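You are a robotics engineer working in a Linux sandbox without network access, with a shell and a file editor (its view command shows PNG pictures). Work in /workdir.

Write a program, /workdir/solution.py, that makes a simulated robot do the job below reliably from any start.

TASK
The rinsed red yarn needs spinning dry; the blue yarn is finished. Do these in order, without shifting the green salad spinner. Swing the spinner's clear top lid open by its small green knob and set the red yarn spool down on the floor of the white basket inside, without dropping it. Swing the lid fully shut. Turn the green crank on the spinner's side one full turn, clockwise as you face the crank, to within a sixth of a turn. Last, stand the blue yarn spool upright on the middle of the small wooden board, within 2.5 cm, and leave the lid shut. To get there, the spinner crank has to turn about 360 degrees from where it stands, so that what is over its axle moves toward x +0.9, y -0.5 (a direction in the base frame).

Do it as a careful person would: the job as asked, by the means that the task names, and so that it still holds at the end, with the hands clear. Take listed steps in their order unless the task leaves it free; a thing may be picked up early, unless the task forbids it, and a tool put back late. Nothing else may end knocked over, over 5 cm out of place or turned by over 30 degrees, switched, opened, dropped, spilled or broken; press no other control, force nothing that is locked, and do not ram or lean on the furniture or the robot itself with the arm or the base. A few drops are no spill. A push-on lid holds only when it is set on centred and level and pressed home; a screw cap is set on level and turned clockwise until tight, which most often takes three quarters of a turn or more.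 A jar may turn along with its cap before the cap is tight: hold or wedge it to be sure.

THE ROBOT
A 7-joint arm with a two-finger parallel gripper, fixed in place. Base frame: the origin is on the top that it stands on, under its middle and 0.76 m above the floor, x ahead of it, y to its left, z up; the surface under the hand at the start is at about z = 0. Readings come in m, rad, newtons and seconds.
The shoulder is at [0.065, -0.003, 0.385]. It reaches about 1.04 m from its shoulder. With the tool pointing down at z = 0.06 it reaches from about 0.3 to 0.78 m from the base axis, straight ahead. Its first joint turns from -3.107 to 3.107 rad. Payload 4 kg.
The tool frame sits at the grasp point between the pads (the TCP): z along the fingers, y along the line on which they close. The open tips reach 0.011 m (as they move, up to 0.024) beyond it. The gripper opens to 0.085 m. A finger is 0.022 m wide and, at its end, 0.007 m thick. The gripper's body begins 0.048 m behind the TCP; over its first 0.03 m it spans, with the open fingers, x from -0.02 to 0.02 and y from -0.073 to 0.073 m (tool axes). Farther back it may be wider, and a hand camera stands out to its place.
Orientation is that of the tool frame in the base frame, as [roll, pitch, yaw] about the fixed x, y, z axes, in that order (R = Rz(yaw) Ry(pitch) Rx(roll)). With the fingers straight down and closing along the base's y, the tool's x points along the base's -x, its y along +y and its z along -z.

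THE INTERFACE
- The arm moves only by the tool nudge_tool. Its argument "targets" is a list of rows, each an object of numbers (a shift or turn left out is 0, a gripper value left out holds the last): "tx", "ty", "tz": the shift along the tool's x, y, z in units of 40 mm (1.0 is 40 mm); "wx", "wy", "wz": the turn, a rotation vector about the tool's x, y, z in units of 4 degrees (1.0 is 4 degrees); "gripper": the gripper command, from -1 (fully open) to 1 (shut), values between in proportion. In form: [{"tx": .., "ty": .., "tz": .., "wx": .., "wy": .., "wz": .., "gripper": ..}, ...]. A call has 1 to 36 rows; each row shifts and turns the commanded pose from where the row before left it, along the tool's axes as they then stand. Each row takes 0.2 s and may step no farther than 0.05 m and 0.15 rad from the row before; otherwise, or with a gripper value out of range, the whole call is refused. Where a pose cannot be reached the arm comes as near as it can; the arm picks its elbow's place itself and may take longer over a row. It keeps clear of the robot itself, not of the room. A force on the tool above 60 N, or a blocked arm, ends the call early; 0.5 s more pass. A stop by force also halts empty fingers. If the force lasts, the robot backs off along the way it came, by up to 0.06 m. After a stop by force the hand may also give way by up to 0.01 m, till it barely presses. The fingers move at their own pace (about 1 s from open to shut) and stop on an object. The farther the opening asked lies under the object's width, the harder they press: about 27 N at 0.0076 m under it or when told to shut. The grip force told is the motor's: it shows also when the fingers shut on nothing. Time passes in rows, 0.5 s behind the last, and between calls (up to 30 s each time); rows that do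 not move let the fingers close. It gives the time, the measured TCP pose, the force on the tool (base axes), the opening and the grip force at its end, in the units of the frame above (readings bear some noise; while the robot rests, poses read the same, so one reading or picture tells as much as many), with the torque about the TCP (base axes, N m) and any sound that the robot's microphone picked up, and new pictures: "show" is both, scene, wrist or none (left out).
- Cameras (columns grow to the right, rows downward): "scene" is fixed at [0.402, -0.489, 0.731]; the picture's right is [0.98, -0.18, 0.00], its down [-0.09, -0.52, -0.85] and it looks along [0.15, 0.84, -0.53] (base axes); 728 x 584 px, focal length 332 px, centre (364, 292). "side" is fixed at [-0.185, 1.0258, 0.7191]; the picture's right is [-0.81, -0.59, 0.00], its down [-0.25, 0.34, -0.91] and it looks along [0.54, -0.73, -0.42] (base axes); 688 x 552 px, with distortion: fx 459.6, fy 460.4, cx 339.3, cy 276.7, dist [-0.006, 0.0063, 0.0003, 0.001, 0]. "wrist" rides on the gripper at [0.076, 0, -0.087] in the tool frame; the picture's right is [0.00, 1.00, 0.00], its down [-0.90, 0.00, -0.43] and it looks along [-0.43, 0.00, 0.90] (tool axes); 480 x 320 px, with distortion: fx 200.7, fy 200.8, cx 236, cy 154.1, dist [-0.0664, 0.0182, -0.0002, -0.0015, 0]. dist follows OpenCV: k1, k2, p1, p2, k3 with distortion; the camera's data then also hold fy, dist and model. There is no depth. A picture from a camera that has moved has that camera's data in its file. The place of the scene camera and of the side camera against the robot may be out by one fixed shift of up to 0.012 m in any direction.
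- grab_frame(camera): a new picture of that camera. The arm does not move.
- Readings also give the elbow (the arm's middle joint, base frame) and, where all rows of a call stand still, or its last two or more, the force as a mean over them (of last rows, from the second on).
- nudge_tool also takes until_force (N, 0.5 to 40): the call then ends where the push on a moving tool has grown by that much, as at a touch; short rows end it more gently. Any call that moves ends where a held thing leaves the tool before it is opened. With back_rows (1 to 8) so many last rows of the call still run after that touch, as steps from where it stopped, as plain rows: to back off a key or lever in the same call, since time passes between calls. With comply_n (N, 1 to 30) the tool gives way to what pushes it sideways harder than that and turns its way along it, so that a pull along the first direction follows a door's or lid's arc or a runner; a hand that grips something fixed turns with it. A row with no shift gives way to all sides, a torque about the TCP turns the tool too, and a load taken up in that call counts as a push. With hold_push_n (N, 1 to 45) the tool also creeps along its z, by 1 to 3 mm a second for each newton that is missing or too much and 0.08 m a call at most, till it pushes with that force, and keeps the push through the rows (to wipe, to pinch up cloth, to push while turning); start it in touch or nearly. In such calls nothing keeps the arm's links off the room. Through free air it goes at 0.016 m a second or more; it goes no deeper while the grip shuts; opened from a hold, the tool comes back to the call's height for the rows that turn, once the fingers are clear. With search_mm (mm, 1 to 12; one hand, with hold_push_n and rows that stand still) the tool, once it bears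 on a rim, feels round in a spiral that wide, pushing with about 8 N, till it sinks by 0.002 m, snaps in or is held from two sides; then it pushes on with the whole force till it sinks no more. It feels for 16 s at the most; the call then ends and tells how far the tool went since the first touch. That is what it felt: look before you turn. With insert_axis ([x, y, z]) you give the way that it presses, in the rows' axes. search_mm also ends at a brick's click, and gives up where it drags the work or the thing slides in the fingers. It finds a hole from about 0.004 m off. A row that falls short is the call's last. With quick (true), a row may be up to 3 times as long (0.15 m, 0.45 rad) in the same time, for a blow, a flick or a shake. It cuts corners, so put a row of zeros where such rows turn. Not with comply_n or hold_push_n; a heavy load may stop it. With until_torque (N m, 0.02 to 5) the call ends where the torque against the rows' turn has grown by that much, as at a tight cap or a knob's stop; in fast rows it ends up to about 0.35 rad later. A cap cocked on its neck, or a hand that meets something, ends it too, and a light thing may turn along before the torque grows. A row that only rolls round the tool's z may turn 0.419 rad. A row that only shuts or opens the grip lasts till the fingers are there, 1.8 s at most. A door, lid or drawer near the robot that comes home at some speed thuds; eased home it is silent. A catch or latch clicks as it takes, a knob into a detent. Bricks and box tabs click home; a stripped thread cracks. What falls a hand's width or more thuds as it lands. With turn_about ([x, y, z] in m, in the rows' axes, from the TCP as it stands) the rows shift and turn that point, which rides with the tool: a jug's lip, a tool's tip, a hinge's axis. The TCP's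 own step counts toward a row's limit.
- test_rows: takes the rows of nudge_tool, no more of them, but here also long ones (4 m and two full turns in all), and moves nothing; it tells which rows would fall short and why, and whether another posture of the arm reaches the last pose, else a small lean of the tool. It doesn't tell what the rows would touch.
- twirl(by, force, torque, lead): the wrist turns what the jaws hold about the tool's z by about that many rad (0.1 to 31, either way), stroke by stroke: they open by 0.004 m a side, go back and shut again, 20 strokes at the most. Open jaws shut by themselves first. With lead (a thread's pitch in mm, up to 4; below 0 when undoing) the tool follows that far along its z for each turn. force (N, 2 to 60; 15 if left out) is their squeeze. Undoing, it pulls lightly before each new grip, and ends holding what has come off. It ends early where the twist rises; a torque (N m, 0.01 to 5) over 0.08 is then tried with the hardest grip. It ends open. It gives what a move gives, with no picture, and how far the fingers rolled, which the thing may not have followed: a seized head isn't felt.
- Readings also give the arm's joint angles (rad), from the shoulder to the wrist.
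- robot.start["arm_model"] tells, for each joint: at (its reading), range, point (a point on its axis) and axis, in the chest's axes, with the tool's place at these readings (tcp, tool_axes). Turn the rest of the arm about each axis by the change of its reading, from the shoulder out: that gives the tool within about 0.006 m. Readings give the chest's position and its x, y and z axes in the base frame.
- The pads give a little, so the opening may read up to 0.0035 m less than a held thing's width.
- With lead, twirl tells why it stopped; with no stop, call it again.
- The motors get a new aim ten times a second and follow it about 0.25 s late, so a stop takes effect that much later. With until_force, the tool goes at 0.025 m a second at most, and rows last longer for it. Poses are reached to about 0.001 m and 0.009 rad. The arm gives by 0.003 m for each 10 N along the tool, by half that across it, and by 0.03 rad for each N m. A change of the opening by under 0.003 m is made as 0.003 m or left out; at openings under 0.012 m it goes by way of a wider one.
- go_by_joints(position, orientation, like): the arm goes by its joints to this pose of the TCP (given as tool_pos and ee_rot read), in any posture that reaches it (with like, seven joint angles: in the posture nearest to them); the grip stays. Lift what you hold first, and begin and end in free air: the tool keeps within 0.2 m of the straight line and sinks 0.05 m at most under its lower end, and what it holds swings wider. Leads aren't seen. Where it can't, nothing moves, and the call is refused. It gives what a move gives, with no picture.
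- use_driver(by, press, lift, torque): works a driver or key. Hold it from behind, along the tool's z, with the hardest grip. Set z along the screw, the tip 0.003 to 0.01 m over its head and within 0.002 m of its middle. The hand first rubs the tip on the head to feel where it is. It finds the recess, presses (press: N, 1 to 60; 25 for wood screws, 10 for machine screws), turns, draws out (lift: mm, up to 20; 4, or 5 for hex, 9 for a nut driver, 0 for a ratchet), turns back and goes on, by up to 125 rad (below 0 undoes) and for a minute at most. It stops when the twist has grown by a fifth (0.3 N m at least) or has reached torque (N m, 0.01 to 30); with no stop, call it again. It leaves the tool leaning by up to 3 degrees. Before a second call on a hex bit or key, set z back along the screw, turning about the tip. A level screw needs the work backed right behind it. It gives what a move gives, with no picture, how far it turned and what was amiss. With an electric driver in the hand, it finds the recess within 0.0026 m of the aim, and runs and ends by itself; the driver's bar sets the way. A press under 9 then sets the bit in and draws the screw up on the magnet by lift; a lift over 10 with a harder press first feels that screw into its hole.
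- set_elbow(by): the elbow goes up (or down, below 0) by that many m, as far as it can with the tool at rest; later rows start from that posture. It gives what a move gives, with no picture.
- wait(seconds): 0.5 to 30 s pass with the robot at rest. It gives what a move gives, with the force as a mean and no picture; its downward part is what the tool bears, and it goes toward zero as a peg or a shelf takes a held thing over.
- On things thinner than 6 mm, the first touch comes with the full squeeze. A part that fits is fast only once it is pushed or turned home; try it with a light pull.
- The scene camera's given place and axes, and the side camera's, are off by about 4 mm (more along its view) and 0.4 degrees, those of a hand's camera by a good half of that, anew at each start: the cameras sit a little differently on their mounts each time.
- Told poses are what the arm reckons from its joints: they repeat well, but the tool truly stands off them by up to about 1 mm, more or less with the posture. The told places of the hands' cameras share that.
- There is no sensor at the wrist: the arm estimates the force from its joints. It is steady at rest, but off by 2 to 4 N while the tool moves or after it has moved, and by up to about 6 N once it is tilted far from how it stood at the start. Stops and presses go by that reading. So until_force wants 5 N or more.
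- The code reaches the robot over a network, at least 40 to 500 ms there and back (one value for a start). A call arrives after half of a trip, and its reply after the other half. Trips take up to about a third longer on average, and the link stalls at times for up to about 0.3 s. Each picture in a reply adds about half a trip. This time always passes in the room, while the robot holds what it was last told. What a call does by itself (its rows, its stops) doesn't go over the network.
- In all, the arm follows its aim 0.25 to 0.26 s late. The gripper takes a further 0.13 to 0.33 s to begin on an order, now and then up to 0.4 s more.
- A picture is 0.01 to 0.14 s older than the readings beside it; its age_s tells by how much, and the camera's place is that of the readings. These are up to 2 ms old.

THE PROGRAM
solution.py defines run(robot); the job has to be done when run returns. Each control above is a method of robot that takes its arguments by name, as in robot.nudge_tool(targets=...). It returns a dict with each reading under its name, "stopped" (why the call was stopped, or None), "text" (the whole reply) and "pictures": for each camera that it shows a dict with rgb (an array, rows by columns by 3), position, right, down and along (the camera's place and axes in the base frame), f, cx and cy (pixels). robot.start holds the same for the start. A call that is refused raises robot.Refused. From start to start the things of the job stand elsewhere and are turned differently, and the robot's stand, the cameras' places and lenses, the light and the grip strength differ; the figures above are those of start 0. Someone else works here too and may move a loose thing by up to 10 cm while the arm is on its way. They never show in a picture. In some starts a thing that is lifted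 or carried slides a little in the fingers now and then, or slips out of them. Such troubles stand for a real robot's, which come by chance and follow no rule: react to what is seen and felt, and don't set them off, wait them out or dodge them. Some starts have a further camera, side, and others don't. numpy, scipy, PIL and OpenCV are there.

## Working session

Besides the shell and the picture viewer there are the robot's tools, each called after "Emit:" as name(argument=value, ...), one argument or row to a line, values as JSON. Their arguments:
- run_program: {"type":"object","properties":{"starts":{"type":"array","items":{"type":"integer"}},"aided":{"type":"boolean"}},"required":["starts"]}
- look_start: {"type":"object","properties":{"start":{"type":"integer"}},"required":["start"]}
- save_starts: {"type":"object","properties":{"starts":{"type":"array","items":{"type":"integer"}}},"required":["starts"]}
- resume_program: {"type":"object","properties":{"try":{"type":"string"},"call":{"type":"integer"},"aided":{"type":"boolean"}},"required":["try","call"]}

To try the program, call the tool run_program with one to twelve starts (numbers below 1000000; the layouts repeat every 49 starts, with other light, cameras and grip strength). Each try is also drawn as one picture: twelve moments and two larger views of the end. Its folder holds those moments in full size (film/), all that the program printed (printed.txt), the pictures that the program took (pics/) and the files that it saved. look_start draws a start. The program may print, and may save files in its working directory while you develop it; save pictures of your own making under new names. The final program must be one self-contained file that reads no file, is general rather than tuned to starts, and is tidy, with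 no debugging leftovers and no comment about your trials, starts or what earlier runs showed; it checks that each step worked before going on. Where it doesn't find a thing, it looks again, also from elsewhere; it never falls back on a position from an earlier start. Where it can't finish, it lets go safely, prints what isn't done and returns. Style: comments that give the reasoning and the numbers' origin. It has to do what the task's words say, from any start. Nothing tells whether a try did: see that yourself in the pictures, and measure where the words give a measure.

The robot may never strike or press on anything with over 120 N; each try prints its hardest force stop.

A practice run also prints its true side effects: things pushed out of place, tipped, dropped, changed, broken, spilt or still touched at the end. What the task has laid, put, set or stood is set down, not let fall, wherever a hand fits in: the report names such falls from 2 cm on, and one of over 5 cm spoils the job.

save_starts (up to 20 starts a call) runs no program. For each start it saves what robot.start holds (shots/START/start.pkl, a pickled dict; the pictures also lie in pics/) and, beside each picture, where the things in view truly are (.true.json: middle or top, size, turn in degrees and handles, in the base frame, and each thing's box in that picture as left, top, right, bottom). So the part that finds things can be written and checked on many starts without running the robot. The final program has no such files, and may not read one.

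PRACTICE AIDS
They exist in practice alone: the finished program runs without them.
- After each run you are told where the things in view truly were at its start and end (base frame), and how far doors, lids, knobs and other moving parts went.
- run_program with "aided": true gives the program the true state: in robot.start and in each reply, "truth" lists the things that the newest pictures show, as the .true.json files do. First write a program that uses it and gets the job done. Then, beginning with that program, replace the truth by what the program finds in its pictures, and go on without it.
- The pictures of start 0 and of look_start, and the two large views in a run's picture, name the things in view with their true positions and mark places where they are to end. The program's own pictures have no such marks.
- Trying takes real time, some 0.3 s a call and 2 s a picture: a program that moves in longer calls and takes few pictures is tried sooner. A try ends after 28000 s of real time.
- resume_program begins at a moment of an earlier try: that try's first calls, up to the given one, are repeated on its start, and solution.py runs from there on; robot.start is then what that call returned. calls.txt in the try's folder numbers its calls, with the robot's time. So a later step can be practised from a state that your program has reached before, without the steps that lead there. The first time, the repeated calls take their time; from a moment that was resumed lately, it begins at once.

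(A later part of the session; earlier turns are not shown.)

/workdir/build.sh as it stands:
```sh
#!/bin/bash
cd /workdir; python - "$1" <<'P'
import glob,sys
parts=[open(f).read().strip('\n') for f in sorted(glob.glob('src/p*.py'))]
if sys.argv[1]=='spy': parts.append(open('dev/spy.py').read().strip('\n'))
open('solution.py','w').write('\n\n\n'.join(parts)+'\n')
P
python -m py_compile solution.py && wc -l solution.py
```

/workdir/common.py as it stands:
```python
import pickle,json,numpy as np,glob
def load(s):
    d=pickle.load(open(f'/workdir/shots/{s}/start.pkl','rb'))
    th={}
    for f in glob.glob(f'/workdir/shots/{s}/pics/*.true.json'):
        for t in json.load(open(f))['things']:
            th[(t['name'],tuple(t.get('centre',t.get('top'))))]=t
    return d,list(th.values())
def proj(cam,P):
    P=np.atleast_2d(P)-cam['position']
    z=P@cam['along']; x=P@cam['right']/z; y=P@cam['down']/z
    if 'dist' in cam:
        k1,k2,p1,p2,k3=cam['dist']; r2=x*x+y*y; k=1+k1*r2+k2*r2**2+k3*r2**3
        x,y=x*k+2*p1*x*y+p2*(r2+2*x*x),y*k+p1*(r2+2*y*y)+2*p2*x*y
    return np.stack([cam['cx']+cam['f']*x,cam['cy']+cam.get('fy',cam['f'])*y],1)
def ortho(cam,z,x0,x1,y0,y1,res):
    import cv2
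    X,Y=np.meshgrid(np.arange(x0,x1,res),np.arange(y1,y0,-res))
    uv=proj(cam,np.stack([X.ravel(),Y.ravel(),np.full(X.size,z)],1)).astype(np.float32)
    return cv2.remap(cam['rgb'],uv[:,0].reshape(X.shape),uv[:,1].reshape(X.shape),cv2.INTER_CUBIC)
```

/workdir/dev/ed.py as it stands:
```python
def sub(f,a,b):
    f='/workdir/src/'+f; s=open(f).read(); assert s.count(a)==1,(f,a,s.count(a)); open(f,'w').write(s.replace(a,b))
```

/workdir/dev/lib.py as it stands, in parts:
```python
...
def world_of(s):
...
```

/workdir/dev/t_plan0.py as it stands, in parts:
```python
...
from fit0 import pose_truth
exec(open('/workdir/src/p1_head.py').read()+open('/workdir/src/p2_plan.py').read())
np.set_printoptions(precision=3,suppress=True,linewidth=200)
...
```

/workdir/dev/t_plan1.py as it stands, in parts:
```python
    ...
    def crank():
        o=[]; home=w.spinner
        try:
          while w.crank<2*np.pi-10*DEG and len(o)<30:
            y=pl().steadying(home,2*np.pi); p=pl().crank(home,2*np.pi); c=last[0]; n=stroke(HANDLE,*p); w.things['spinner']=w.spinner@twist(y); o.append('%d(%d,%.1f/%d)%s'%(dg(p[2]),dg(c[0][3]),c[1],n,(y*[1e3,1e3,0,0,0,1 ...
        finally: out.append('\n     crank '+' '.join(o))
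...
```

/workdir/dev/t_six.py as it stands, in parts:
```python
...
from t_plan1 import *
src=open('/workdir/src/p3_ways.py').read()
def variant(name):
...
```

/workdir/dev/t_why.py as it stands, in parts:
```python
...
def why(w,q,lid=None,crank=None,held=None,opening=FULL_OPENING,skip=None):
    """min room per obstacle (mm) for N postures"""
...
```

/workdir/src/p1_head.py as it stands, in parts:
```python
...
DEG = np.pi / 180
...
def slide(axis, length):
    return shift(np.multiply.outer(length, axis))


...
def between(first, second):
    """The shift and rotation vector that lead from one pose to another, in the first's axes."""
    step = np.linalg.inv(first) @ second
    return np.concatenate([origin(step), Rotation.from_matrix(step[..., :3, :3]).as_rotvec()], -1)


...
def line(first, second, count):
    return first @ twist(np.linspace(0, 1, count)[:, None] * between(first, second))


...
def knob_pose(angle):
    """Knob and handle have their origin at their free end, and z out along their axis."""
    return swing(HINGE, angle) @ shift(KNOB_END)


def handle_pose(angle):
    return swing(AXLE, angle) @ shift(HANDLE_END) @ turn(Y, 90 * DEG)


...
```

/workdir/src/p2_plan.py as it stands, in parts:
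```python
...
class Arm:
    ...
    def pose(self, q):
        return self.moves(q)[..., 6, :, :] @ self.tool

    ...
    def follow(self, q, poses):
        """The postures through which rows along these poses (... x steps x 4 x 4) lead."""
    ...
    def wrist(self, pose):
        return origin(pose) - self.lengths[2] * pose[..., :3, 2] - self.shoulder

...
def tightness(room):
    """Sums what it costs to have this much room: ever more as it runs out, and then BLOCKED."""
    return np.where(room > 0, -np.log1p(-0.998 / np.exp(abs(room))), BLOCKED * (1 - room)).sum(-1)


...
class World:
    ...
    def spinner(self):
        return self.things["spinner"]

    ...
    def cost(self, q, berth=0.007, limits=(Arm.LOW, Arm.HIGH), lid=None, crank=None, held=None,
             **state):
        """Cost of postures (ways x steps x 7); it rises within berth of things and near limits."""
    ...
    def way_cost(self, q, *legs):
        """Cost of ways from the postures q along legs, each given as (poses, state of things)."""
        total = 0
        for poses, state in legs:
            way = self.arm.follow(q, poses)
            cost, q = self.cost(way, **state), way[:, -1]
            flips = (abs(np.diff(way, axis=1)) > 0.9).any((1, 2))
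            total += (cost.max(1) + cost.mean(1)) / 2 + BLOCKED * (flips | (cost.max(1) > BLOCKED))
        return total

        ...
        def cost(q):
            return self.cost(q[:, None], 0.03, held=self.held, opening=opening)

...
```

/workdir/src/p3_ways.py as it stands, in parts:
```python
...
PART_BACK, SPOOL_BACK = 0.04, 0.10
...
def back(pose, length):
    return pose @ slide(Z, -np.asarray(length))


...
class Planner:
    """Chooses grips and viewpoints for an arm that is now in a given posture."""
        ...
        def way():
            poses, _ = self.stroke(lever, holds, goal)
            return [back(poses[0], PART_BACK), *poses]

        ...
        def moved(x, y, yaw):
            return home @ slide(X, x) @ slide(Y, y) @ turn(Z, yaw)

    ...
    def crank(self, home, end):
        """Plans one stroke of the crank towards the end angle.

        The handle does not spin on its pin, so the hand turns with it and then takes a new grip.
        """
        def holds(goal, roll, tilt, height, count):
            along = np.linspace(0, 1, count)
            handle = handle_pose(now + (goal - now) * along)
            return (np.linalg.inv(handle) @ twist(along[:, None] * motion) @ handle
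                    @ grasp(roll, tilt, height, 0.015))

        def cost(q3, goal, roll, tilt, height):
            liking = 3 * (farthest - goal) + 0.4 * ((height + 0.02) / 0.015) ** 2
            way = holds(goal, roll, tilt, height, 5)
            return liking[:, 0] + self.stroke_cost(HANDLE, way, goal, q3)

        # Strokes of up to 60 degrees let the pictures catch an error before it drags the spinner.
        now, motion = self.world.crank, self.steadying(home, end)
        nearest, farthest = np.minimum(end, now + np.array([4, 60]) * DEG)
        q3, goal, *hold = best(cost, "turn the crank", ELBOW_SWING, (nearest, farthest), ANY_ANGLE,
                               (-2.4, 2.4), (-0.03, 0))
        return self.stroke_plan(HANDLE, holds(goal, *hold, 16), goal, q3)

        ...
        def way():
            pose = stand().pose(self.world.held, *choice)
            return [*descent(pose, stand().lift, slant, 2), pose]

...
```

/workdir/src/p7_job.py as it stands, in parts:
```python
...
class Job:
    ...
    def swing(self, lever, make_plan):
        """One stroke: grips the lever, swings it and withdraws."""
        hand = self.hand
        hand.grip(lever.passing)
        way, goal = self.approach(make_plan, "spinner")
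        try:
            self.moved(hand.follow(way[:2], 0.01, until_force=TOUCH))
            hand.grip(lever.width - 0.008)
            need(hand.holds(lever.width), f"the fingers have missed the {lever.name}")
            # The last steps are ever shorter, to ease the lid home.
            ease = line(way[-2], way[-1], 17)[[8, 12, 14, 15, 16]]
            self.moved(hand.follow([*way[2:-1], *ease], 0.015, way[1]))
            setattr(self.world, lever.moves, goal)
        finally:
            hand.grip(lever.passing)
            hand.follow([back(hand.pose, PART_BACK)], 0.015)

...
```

```bash
cd /workdir/dev; cat > t_elb.py <<'E'
from lib import *
from t_why import why
d,w=world_of(32)
q0=np.array([0.243,0.609,-0.735,1.648,0.258,1.166,-1.016]); q1=np.array([-1.838,1.155,-1.511,2.22,-0.41,1.155,0.621])
h0=np.linalg.inv(w.spinner@knob_pose(0))@w.arm.pose(q0); h1=np.linalg.inv(w.spinner@knob_pose(92*DEG))@w.arm.pose(q1)
for n in (8,30):
    ang=np.linspace(0,92*DEG,n); P=w.spinner@knob_pose(ang)@line(h0,h1,n); q=w.arm.follow(q0,P); o=why(w,q,lid=ang,opening=.026,skip='knob')
    for i in range(0,n,1 if n==8 else 2): print(q[i],w.arm.wrist(P[i]),sorted((round(1000*v[i]),k) for k,v in o.items() if 'link' in k)[:3])
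    print()
o=why(w,q1[None],lid=92*DEG,opening=.026,skip='knob'); print(sorted((round(1000*v[0]),k) for k,v in o.items())[:5])
d,w=world_of(40)
q0=np.array([0.541,0.417,-1.145,1.367,0.342,1.656,1.662]); q1=np.array([1.749,-0.581,0.949,2.381,-0.618,0.632,3.0])
a0,a1=161.5*DEG,221*DEG
h0=np.linalg.inv(w.spinner@handle_pose(a0))@w.arm.pose(q0); h1=np.linalg.inv(w.spinner@handle_pose(a1))@w.arm.pose(q1); print(between(h0,h1))
for n in (5,16):
    ang=np.linspace(a0,a1,n); P=w.spinner@handle_pose(ang)@line(h0,h1,n); q=w.arm.follow(q0,P); o=why(w,q,crank=ang,opening=.022,skip='handle')
    for i in range(n): print(q[i],w.arm.wrist(P[i]),sorted((round(1000*v[i]),k) for k,v in o.items() if 'link' in k)[:3])
    print()
o=why(w,q1[None],crank=a1,opening=.022,skip='handle'); print(sorted((round(1000*v[0]),k) for k,v in o.items())[:5])
E
python t_elb.py
```

```text
[ 0.243  0.609 -0.735  1.648  0.258  1.166 -1.016] [0.348 0.3   0.197] [(91, 'mast/link'), (181, 'lid/link'), (185, 'bowl/link')]
[-0.047  0.429 -0.892  1.788  0.096  1.019 -0.802] [0.323 0.221 0.244] [(95, 'mast/link'), (169, 'lid/link'), (180, 'bowl/link')]
[-0.515  0.263 -1.126  1.92  -0.207  0.933 -0.406] [0.296 0.132 0.271] [(107, 'mast/link'), (155, 'lid/link'), (172, 'hinge/link')]
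[-1.287  0.086 -1.481  2.04  -0.654  1.072  0.212] [0.268 0.041 0.276] [(49, 'mast/link'), (148, 'lid/link'), (167, 'hinge/link')]
[-2.04   0.163 -1.842  2.239 -0.778  1.267  0.646] [ 0.241 -0.05   0.26 ] [(67, 'mast/link'), (153, 'lid/link'), (177, 'hinge/link')]
[-1.753  0.219 -1.354  2.206 -0.827  1.398  0.868] [ 0.215 -0.134  0.221] [(93, 'mast/link'), (129, 'lid/link'), (172, 'hinge/link')]
[-1.745  0.5   -1.227  2.236 -0.734  1.397  0.982] [ 0.192 -0.208  0.164] [(93, 'mast/link'), (106, 'lid/link'), (172, 'hinge/link')]
[-1.738  0.778 -1.096  2.223 -0.633  1.431  1.075] [ 0.174 -0.268  0.091] [(76, 'lid/link'), (93, 'mast/link'), (172, 'hinge/link')]

[ 0.243  0.609 -0.735  1.648  0.258  1.166 -1.016] [0.348 0.3   0.197] [(91, 'mast/link'), (181, 'lid/link'), (185, 'bowl/link')]
[ 0.121  0.521 -0.802  1.716  0.193  1.092 -0.93 ] [0.336 0.263 0.222] [(92, 'mast/link'), (176, 'lid/link'), (183, 'bowl/link')]
[-0.032  0.436 -0.882  1.783  0.104  1.024 -0.813] [0.324 0.223 0.243] [(95, 'mast/link'), (170, 'lid/link'), (180, 'bowl/link')]
[-0.223  0.354 -0.979  1.849 -0.017  0.968 -0.655] [0.311 0.182 0.259] [(99, 'mast/link'), (163, 'lid/link'), (177, 'bowl/link')]
[-0.464  0.276 -1.097  1.911 -0.177  0.937 -0.447] [0.298 0.139 0.27 ] [(105, 'mast/link'), (156, 'lid/link'), (173, 'bowl/link')]
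[-0.766  0.198 -1.237  1.971 -0.374  0.95  -0.184] [0.285 0.095 0.276] [(91, 'mast/link'), (150, 'lid/link'), (169, 'hinge/link')]
[-1.15   0.105 -1.398  2.027 -0.6    1.042  0.134] [0.271 0.05  0.277] [(58, 'mast/link'), (147, 'lid/link'), (167, 'hinge/link')]
[-2.012  0.068 -2.025  2.082 -0.748  1.175  0.408] [0.258 0.006 0.273] [(31, 'mast/link'), (160, 'lid/link'), (177, 'hinge/link')]
[-2.054  0.093 -1.925  2.128 -0.797  1.259  0.568] [ 0.244 -0.038  0.263] [(40, 'mast/link'), (155, 'lid/link'), (178, 'hinge/link')]
[-2.076  0.081 -1.764  2.166 -0.848  1.388  0.758] [ 0.231 -0.08   0.249] [(37, 'mast/link'), (149, 'lid/link'), (178, 'hinge/link')]
[-2.316 -0.33  -1.45   2.195 -0.911  1.95   1.264] [ 0.219 -0.12   0.229] [(35, 'mast/link'), (142, 'lid/link'), (184, 'hinge/link')]
[-2.666 -0.324 -1.683  2.219 -0.841  2.016  1.428] [ 0.207 -0.158  0.206] [(71, 'mast/link'), (119, 'lid/link'), (189, 'bowl/link')]
[-2.976 -0.405 -1.843  2.233 -0.744  2.121  1.652] [ 0.197 -0.194  0.178] [(82, 'mast/link'), (96, 'lid/link'), (180, 'bowl/link')]
[-3.223 -0.501 -1.977  2.238 -0.639  2.189  1.865] [ 0.187 -0.226  0.145] [(74, 'lid/link'), (89, 'mast/link'), (173, 'bowl/link')]
[-3.42  -0.602 -2.101  2.232 -0.544  2.222  2.047] [ 0.178 -0.255  0.11 ] [(55, 'lid/link'), (95, 'mast/link'), (169, 'bowl/link')]

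[(6, 'lid/hand'), (26, 'q4'), (72, 'column/hand'), (76, 'q1'), (79, 'lid/link')]
[-0.    -0.     0.001 -0.013  0.     0.001]
[ 0.541  0.417 -1.145  1.367  0.342  1.656  1.662] [0.117 0.39  0.396] [(30, 'table/link'), (88, 'mast/link'), (154, 'lid/link')]
[-0.078  0.169 -1.398  1.619  0.051  1.318  2.002] [0.134 0.29  0.393] [(30, 'table/link'), (43, 'mast/link'), (154, 'lid/link')]
[-0.388  0.331 -1.603  1.956 -0.015  0.925  2.16 ] [0.15  0.194 0.364] [(30, 'table/link'), (73, 'lid/link'), (78, 'bowl/link')]
[-1.139  0.528 -2.246  2.125 -0.078  0.784  2.309] [0.164 0.109 0.311] [(30, 'table/link'), (116, 'mast/link'), (159, 'lid/link')]
[-1.076  0.772 -2.125  2.336 -0.092  0.503  2.453] [0.176 0.04  0.237] [(30, 'table/link'), (119, 'mast/link'), (170, 'lid/link')]

[ 0.541  0.417 -1.145  1.367  0.342  1.656  1.662] [0.117 0.39  0.396] [(30, 'table/link'), (88, 'mast/link'), (154, 'lid/link')]
[ 0.418  0.359 -1.194  1.434  0.29   1.567  1.719] [0.122 0.363 0.398] [(30, 'table/link'), (77, 'mast/link'), (154, 'lid/link')]
[ 0.273  0.298 -1.251  1.501  0.225  1.477  1.795] [0.126 0.337 0.398] [(30, 'table/link'), (65, 'mast/link'), (154, 'lid/link')]
[ 0.094  0.232 -1.324  1.567  0.138  1.389  1.898] [0.131 0.31  0.396] [(30, 'table/link'), (54, 'mast/link'), (154, 'lid/link')]
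[-0.154  0.152 -1.434  1.634  0.015  1.309  2.045] [0.135 0.283 0.392] [(30, 'table/link'), (41, 'mast/link'), (153, 'lid/link')]
[-0.699  0.124 -1.876  1.7   -0.072  1.241  2.165] [0.139 0.257 0.386] [(30, 'table/link'), (37, 'mast/link'), (157, 'lid/link')]
[-0.731  0.222 -1.961  1.768 -0.011  1.164  2.109] [0.144 0.231 0.379] [(30, 'table/link'), (70, 'mast/link'), (151, 'lid/link')]
[-0.794  0.309 -2.058  1.835  0.037  1.09   2.071] [0.148 0.206 0.369] [(30, 'table/link'), (102, 'mast/link'), (150, 'lid/link')]
[-0.847  0.384 -2.123  1.901  0.066  1.017  2.056] [0.152 0.182 0.358] [(30, 'table/link'), (116, 'mast/link'), (150, 'lid/link')]
[-0.89   0.454 -2.166  1.967  0.086  0.944  2.055] [0.156 0.158 0.345] [(30, 'table/link'), (118, 'mast/link'), (150, 'lid/link')]
[-0.925  0.52  -2.193  2.031  0.1    0.87   2.063] [0.16  0.136 0.331] [(30, 'table/link'), (119, 'mast/link'), (152, 'lid/link')]
[-0.952  0.586 -2.207  2.095  0.111  0.796  2.077] [0.164 0.114 0.315] [(30, 'table/link'), (120, 'mast/link'), (154, 'lid/link')]
[-0.971  0.651 -2.209  2.157  0.121  0.722  2.096] [0.167 0.094 0.297] [(30, 'table/link'), (120, 'mast/link'), (157, 'lid/link')]
[-0.984  0.716 -2.201  2.218  0.132  0.648  2.119] [0.17  0.074 0.278] [(30, 'table/link'), (121, 'mast/link'), (161, 'lid/link')]
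[-0.992  0.783 -2.184  2.278  0.145  0.574  2.145] [0.173 0.057 0.258] [(30, 'table/link'), (121, 'mast/link'), (166, 'lid/link')]
[-0.994  0.851 -2.159  2.336  0.162  0.5    2.174] [0.176 0.04  0.237] [(30, 'table/link'), (121, 'mast/link'), (172, 'lid/link')]

[(-8, 'q7'), (10, 'q4'), (30, 'table/link'), (41, 'crank/hand'), (48, 'q6')]
```

```bash
cd /workdir/dev; cat > /tmp/e.py <<'E'
from ed import sub
sub('p2_plan.py','''            cost, q = self.cost(way, **state), way[:, -1]
''','''            cost, q = self.cost(way, **state), way[:, -1]
            # With the upper arm upright and joint 3 square, the elbow may pass on either side.
            cost += tightness((np.hypot(np.sin(way[..., 1:2]), np.cos(way[..., 2:3])) - 0.25) / 0.1)
''')
sub('p3_ways.py','''            liking = 3 * (farthest - goal) + 0.4 * ((height + 0.02) / 0.015) ** 2
''','''            # Each halving of the stroke costs the same, as it doubles the number of grips.
            liking = (2 * np.log2((farthest - now) / (goal - now))
                      + 0.4 * ((height + 0.02) / 0.015) ** 2)
''')
sub('p7_job.py','''            # The last steps are ever shorter, to ease the lid home.
            ease = line(way[-2], way[-1], 17)[[8, 12, 14, 15, 16]]
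            self.moved(hand.follow([*way[2:-1], *ease], 0.015, way[1]))
''','''            # The last step is taken slowly, to ease the lid home.
            self.moved(hand.follow(way[2:-1], 0.015, way[1])
                       and hand.follow(way[-1:], 0.0012, way[-2]))
''')
E
PYTHONPATH=. python /tmp/e.py; export OMP_NUM_THREADS=1 OPENBLAS_NUM_THREADS=1; timeout 570 python t_plan1.py kc 6 23 9 45 8 > /tmp/a.txt 2>&1 & timeout 570 python t_plan1.py kc 32 40 44 31 0 > /tmp/b.txt 2>&1; wait; cat /tmp/a.txt /tmp/b.txt
```

```text
6 76s lid[-30  92 154  50   0] s0.1 4.0/4 lid[  7   0 146  51   0] s0.1 3.4/1 
     crank 22(106,8.9/3) 56(107,4.5/2) 99(111,2.8/2) 140(111,2.9/3) 175(107,3.8/2) 205(106,5.3/2) 225(105,7.3/1) 244(103,9.0/1) 258(103,11.4/1) 275(136,11.2/5) 289(135,11.7/2) 297(134,14.7/1) 302(133,19.3/1) 321(100,20.2/3) 347(104,8.3/2) 360(105,5.6/1)
23 6s lid[-58  92  54  -2   0] s0.0 2.3/3 lid[-47   0 -14 -14   0] s0.0 2.2/2 
     crank 51(72,2.8/3)[-3.6 -1.2 -2.7] 111(50,0.6/2)[-2.  -1.7 -2.7] 166(50,0.9/2)[-1.4 -0.4 -1.4] 222(47,1.2/2) 275(69,1.6/3) 335(76,1.2/2)[-1.2 -0.6  1.8] 360(80,1.1/2)[4.  2.1 2.5]
9 6s lid[ 13  92  -1 -80  12] s0.0 3.9/3 lid[ 15   0  -3 -80  15] s0.0 3.4/1 
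     crank 60(78,0.9/4) 120(72,0.3/3) 180(68,0.3/3) 240(67,0.2/2) 300(67,0.2/2) 360(67,0.4/3)
45 8s lid[-8 92 35 65 -2] s0.1 4.8/2 lid[-22   0  35  65  -2] s0.1 4.5/1 
     crank 60(75,2.1/2) 120(-24,1.8/2) 180(-31,1.4/2) 240(-42,1.6/2) 300(-64,1.9/2) 352(84,2.9/2)
8 4s lid[-10  92  29  63   0] s0.1 3.6/2 lid[-23   0  33  63   0] s0.1 3.4/1 
     crank 60(67,1.6/2) 120(61,1.5/2) 180(34,1.5/2) 240(24,1.4/2) 300(-59,1.5/2) 360(-66,2.4/2)
32 7s lid[-36  92 -11 -14   0] s0.0 2.1/3 lid[-34   0  -5 -16   0] s0.0 1.6/1 
     crank 60(48,1.6/3)[-0.4 -1.2 -2.8] 120(60,0.6/2)[-2.4 -1.1 -2.8] 171(54,1.2/2)[ 2.9  0.2 -1. ] 215(75,1.6/2) 253(78,2.1/3) 305(80,2.5/3)[-2.6 -1.2  0.9] 360(70,0.9/3)[1.1 1.6 2.7]
40 16s lid[-35  92  71  19   0] s0.0 3.3/3 lid[-40   0  64  19   0] s0.0 2.9/1 
     crank 59(77,2.7/2) 119(85,2.6/2) 179(91,2.9/3) 239(93,3.4/3) 275(116,4.0/3) 326(75,3.4/4) 360(77,2.6/2)
44 21s lid[ -57   84 -179   93  -34] s1.0 13.4/2 lid[ -29    0 -179   93  -31] s1.0 9.5/1 
     crank 40(93,4.4/2) 88(96,2.6/2) 134(93,2.3/2) 177(85,2.6/2) 221(87,2.7/2) 268(86,2.7/2) 309(79,2.9/2) 350(85,3.0/2) 360(85,2.4/1)
31 8s lid[-79  89  -9  90 -16] s0.5 7.3/3 lid[-67   0  -9  90 -17] s0.7 5.5/1 
     crank 60(72,0.8/4) 120(50,0.3/3) 180(48,0.2/2) 240(50,0.2/2) 300(47,0.2/3) 360(51,0.3/2)
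0 4s lid[-10  92  -5  78 -39] s0.0 3.9/2 lid[-18   0 180 -80   9] s0.0 3.2/3 
     crank 60(41,0.4/4) 120(32,0.3/3) 180(18,0.2/3) 240(20,0.1/2) 300(36,0.2/3) 360(41,0.4/3)
```

```bash
cd /workdir/dev; cat > t_6b.py <<'E'
from t_plan1 import *
from t_why import why
import lib
s=int(sys.argv[1]); lib.RANDOM=np.random.default_rng(int(sys.argv[2])); d,w=world_of(s); w.things.pop('red spool'); q=np.array([0,.5,0,1,0,1,0]); w.crank=float(sys.argv[3])*DEG; home=w.spinner
while w.crank<350*DEG:
    p=Planner(w,q).crank(home,2*np.pi); way=np.array(p.way()); Q=w.arm.follow(p.q,np.vstack([way,back(way[-1:],PART_BACK)])); ang=np.r_[w.crank,np.linspace(w.crank,p.outcome,16),p.outcome]
    o=why(w,Q,crank=ang,opening=.03,skip='handle'); t=sorted([(v.min(),k,v.argmin()) for k,v in o.items()])[:5]
    print('%d->%d tilt %d cost %.1f'%(w.crank/DEG,p.outcome/DEG,last[0][0][3]/DEG,last[0][1]),' '.join('%s@%d %.1f'%(k,i,1000*v) for v,k,i in t),flush=True); w.crank=p.outcome; q=Q[-1]
E
export OMP_NUM_THREADS=1 OPENBLAS_NUM_THREADS=1; python t_6b.py 6 1 200 > /tmp/a.txt & python t_6b.py 6 2 210 > /tmp/b.txt; wait; cat /tmp/a.txt; echo; cat /tmp/b.txt
```

```text
200->224 tilt 104 cost 7.1 bowl/hand@16 4.4 q4@16 22.8 blue spool/link@1 25.6 table/link@1 29.8 crank/hand@1 36.8
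224->243 tilt 103 cost 8.9 bowl/hand@16 3.3 gear/hand@1 17.6 q4@16 18.5 blue spool/link@1 21.7 table/link@1 29.8
243->257 tilt 102 cost 11.3 bowl/hand@16 2.9 gear/hand@1 7.3 q4@16 14.8 crank/hand@1 23.6 blue spool/link@1 26.4
257->273 tilt 136 cost 11.2 bowl/hand@1 1.7 q4@13 7.6 mat/hand@16 12.9 crank/hand@1 18.9 table/hand@16 22.8
273->287 tilt 135 cost 11.5 bowl/hand@1 1.9 q4@16 9.4 mat/hand@16 10.7 crank/hand@1 18.3 table/hand@16 19.9
287->296 tilt 134 cost 14.3 bowl/hand@16 1.3 q4@16 7.0 mat/hand@16 11.9 table/hand@16 20.2 crank/hand@1 20.9
296->301 tilt 133 cost 19.0 bowl/hand@16 0.6 q4@16 4.8 mat/hand@16 15.5 crank/hand@1 21.8 table/hand@16 23.4
301->325 tilt 100 cost 21.1 gear/hand@1 0.4 bowl/hand@1 1.5 blue spool/link@1 5.0 table/hand@1 6.0 q4@16 8.5
325->353 tilt 104 cost 7.6 table/hand@14 5.5 bowl/hand@1 5.8 gear/hand@1 9.0 q4@16 16.7 crank/hand@2 24.2

210->231 tilt 104 cost 7.8 bowl/hand@16 4.4 q4@16 21.7 blue spool/link@1 22.6 gear/hand@2 28.7 table/link@1 29.8
231->248 tilt 103 cost 9.6 bowl/hand@16 3.2 gear/hand@1 13.4 q4@16 17.5 blue spool/link@1 23.5 table/link@0 29.8
248->259 tilt 102 cost 12.4 bowl/hand@16 2.9 gear/hand@1 6.8 q4@16 12.9 crank/hand@1 22.0 blue spool/link@1 29.3
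259->276 tilt 136 cost 11.1 bowl/hand@1 1.9 q4@14 7.8 mat/hand@16 10.8 crank/hand@1 18.4 table/hand@16 20.4
276->288 tilt 135 cost 11.8 bowl/hand@1 2.2 q4@16 8.6 mat/hand@16 12.2 crank/hand@1 18.6 table/hand@16 21.3
288->297 tilt 134 cost 14.6 bowl/hand@16 1.3 q4@16 7.2 mat/hand@16 12.8 table/hand@16 21.0 crank/hand@1 21.2
297->301 tilt 133 cost 19.2 bowl/hand@16 0.7 q4@16 3.9 mat/hand@16 13.5 table/hand@16 21.2 crank/hand@1 21.9
301->325 tilt 101 cost 20.9 gear/hand@1 0.1 blue spool/link@1 4.4 table/hand@1 5.6 bowl/hand@1 7.7 q4@16 8.6
325->350 tilt 104 cost 7.6 table/hand@15 5.6 bowl/hand@1 6.5 gear/hand@1 8.9 q4@16 19.6 crank/hand@1 23.6
```

```bash
cd /workdir/dev; python - <<'E'
from ed import sub
sub('p3_ways.py','(-2.4, 2.4), (-0.03, 0))','(-2.4, 2.4), (-0.03, 0.003))')
s=open('t_6b.py').read()
s=s.replace("home=w.spinner\n","w.things['spinner']=slide(X,float(sys.argv[4]))@w.spinner; home=w.spinner\n").replace("tilt %d cost","h %.0f tilt %d cost").replace("last[0][0][3]/DEG,","last[0][0][4]*1000,last[0][0][3]/DEG,")
open('t_6b.py','w').write(s)
E
export OMP_NUM_THREADS=1 OPENBLAS_NUM_THREADS=1; python t_6b.py 6 1 230 0 > /tmp/a.txt 2>&1 & python t_6b.py 6 2 230 0.004 > /tmp/b.txt 2>&1; wait; cat /tmp/a.txt; echo; tail -12 /tmp/b.txt
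```

```text
230->249 h 3 tilt 104 cost 9.1 bowl/hand@16 4.2 gear/hand@1 13.9 q4@16 18.0 blue spool/link@1 24.7 table/link@4 29.8
249->267 h 3 tilt 136 cost 11.1 bowl/hand@1 1.4 q4@14 7.7 mat/hand@16 18.1 crank/hand@1 19.8 table/hand@17 26.9
267->283 h 3 tilt 136 cost 10.3 bowl/hand@1 2.8 q4@16 10.4 mat/hand@16 12.5 crank/hand@1 18.5 table/hand@16 20.8
283->294 h 3 tilt 135 cost 12.1 bowl/hand@1 2.6 q4@16 9.8 mat/hand@16 12.9 table/hand@16 20.1 crank/hand@1 20.7
294->302 h 3 tilt 134 cost 15.0 bowl/hand@16 1.5 q4@16 7.0 mat/hand@16 10.6 table/hand@16 15.9 crank/hand@1 22.5
302->325 h 3 tilt 102 cost 17.5 gear/hand@1 0.5 table/hand@1 7.0 blue spool/link@1 7.5 q4@16 9.0 bowl/hand@1 9.6
325->354 h 1 tilt 105 cost 7.4 table/hand@13 5.4 bowl/hand@1 6.7 gear/hand@1 8.5 q4@16 19.5 crank/hand@2 23.8

230->247 h 3 tilt 104 cost 9.7 bowl/hand@16 3.6 gear/hand@1 13.9 q4@16 18.1 blue spool/link@1 24.1 table/link@3 29.8
247->261 h 3 tilt 104 cost 12.4 bowl/hand@16 2.7 gear/hand@1 4.2 q4@16 13.1 crank/hand@1 19.4 blue spool/link@1 26.1
261->278 h 3 tilt 137 cost 11.0 bowl/hand@1 2.2 q4@14 9.2 mat/hand@16 10.6 crank/hand@1 18.3 table/hand@16 19.0
278->291 h 3 tilt 135 cost 12.2 bowl/hand@1 2.2 q4@16 7.0 mat/hand@16 12.0 crank/hand@1 19.4 table/hand@16 19.7
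291->298 h 3 tilt 134 cost 15.3 bowl/hand@16 1.5 q4@16 5.5 mat/hand@16 10.7 table/hand@16 17.2 crank/hand@1 21.5
298->302 h 3 tilt 134 cost 19.8 bowl/hand@16 0.6 q4@16 4.8 mat/hand@16 9.2 table/hand@16 14.4 crank/hand@1 22.1
302->322 h 3 tilt 102 cost 22.4 gear/hand@1 0.3 blue spool/link@1 3.2 table/hand@1 7.0 q4@16 8.3 bowl/hand@1 9.2
322->346 h 3 tilt 105 cost 8.5 table/hand@16 5.9 gear/hand@1 6.7 bowl/hand@1 7.6 q4@16 18.2 crank/hand@1 21.1
346->359 h 1 tilt 105 cost 5.9 table/hand@6 3.7 bowl/hand@1 9.8 gear/hand@1 20.5 q4@16 22.5 table/link@1 29.8
```

```bash
cd /workdir; awk 'length>100{print FILENAME": "FNR}' src/*.py; ./build.sh spy
```

```text
1532 solution.py
```

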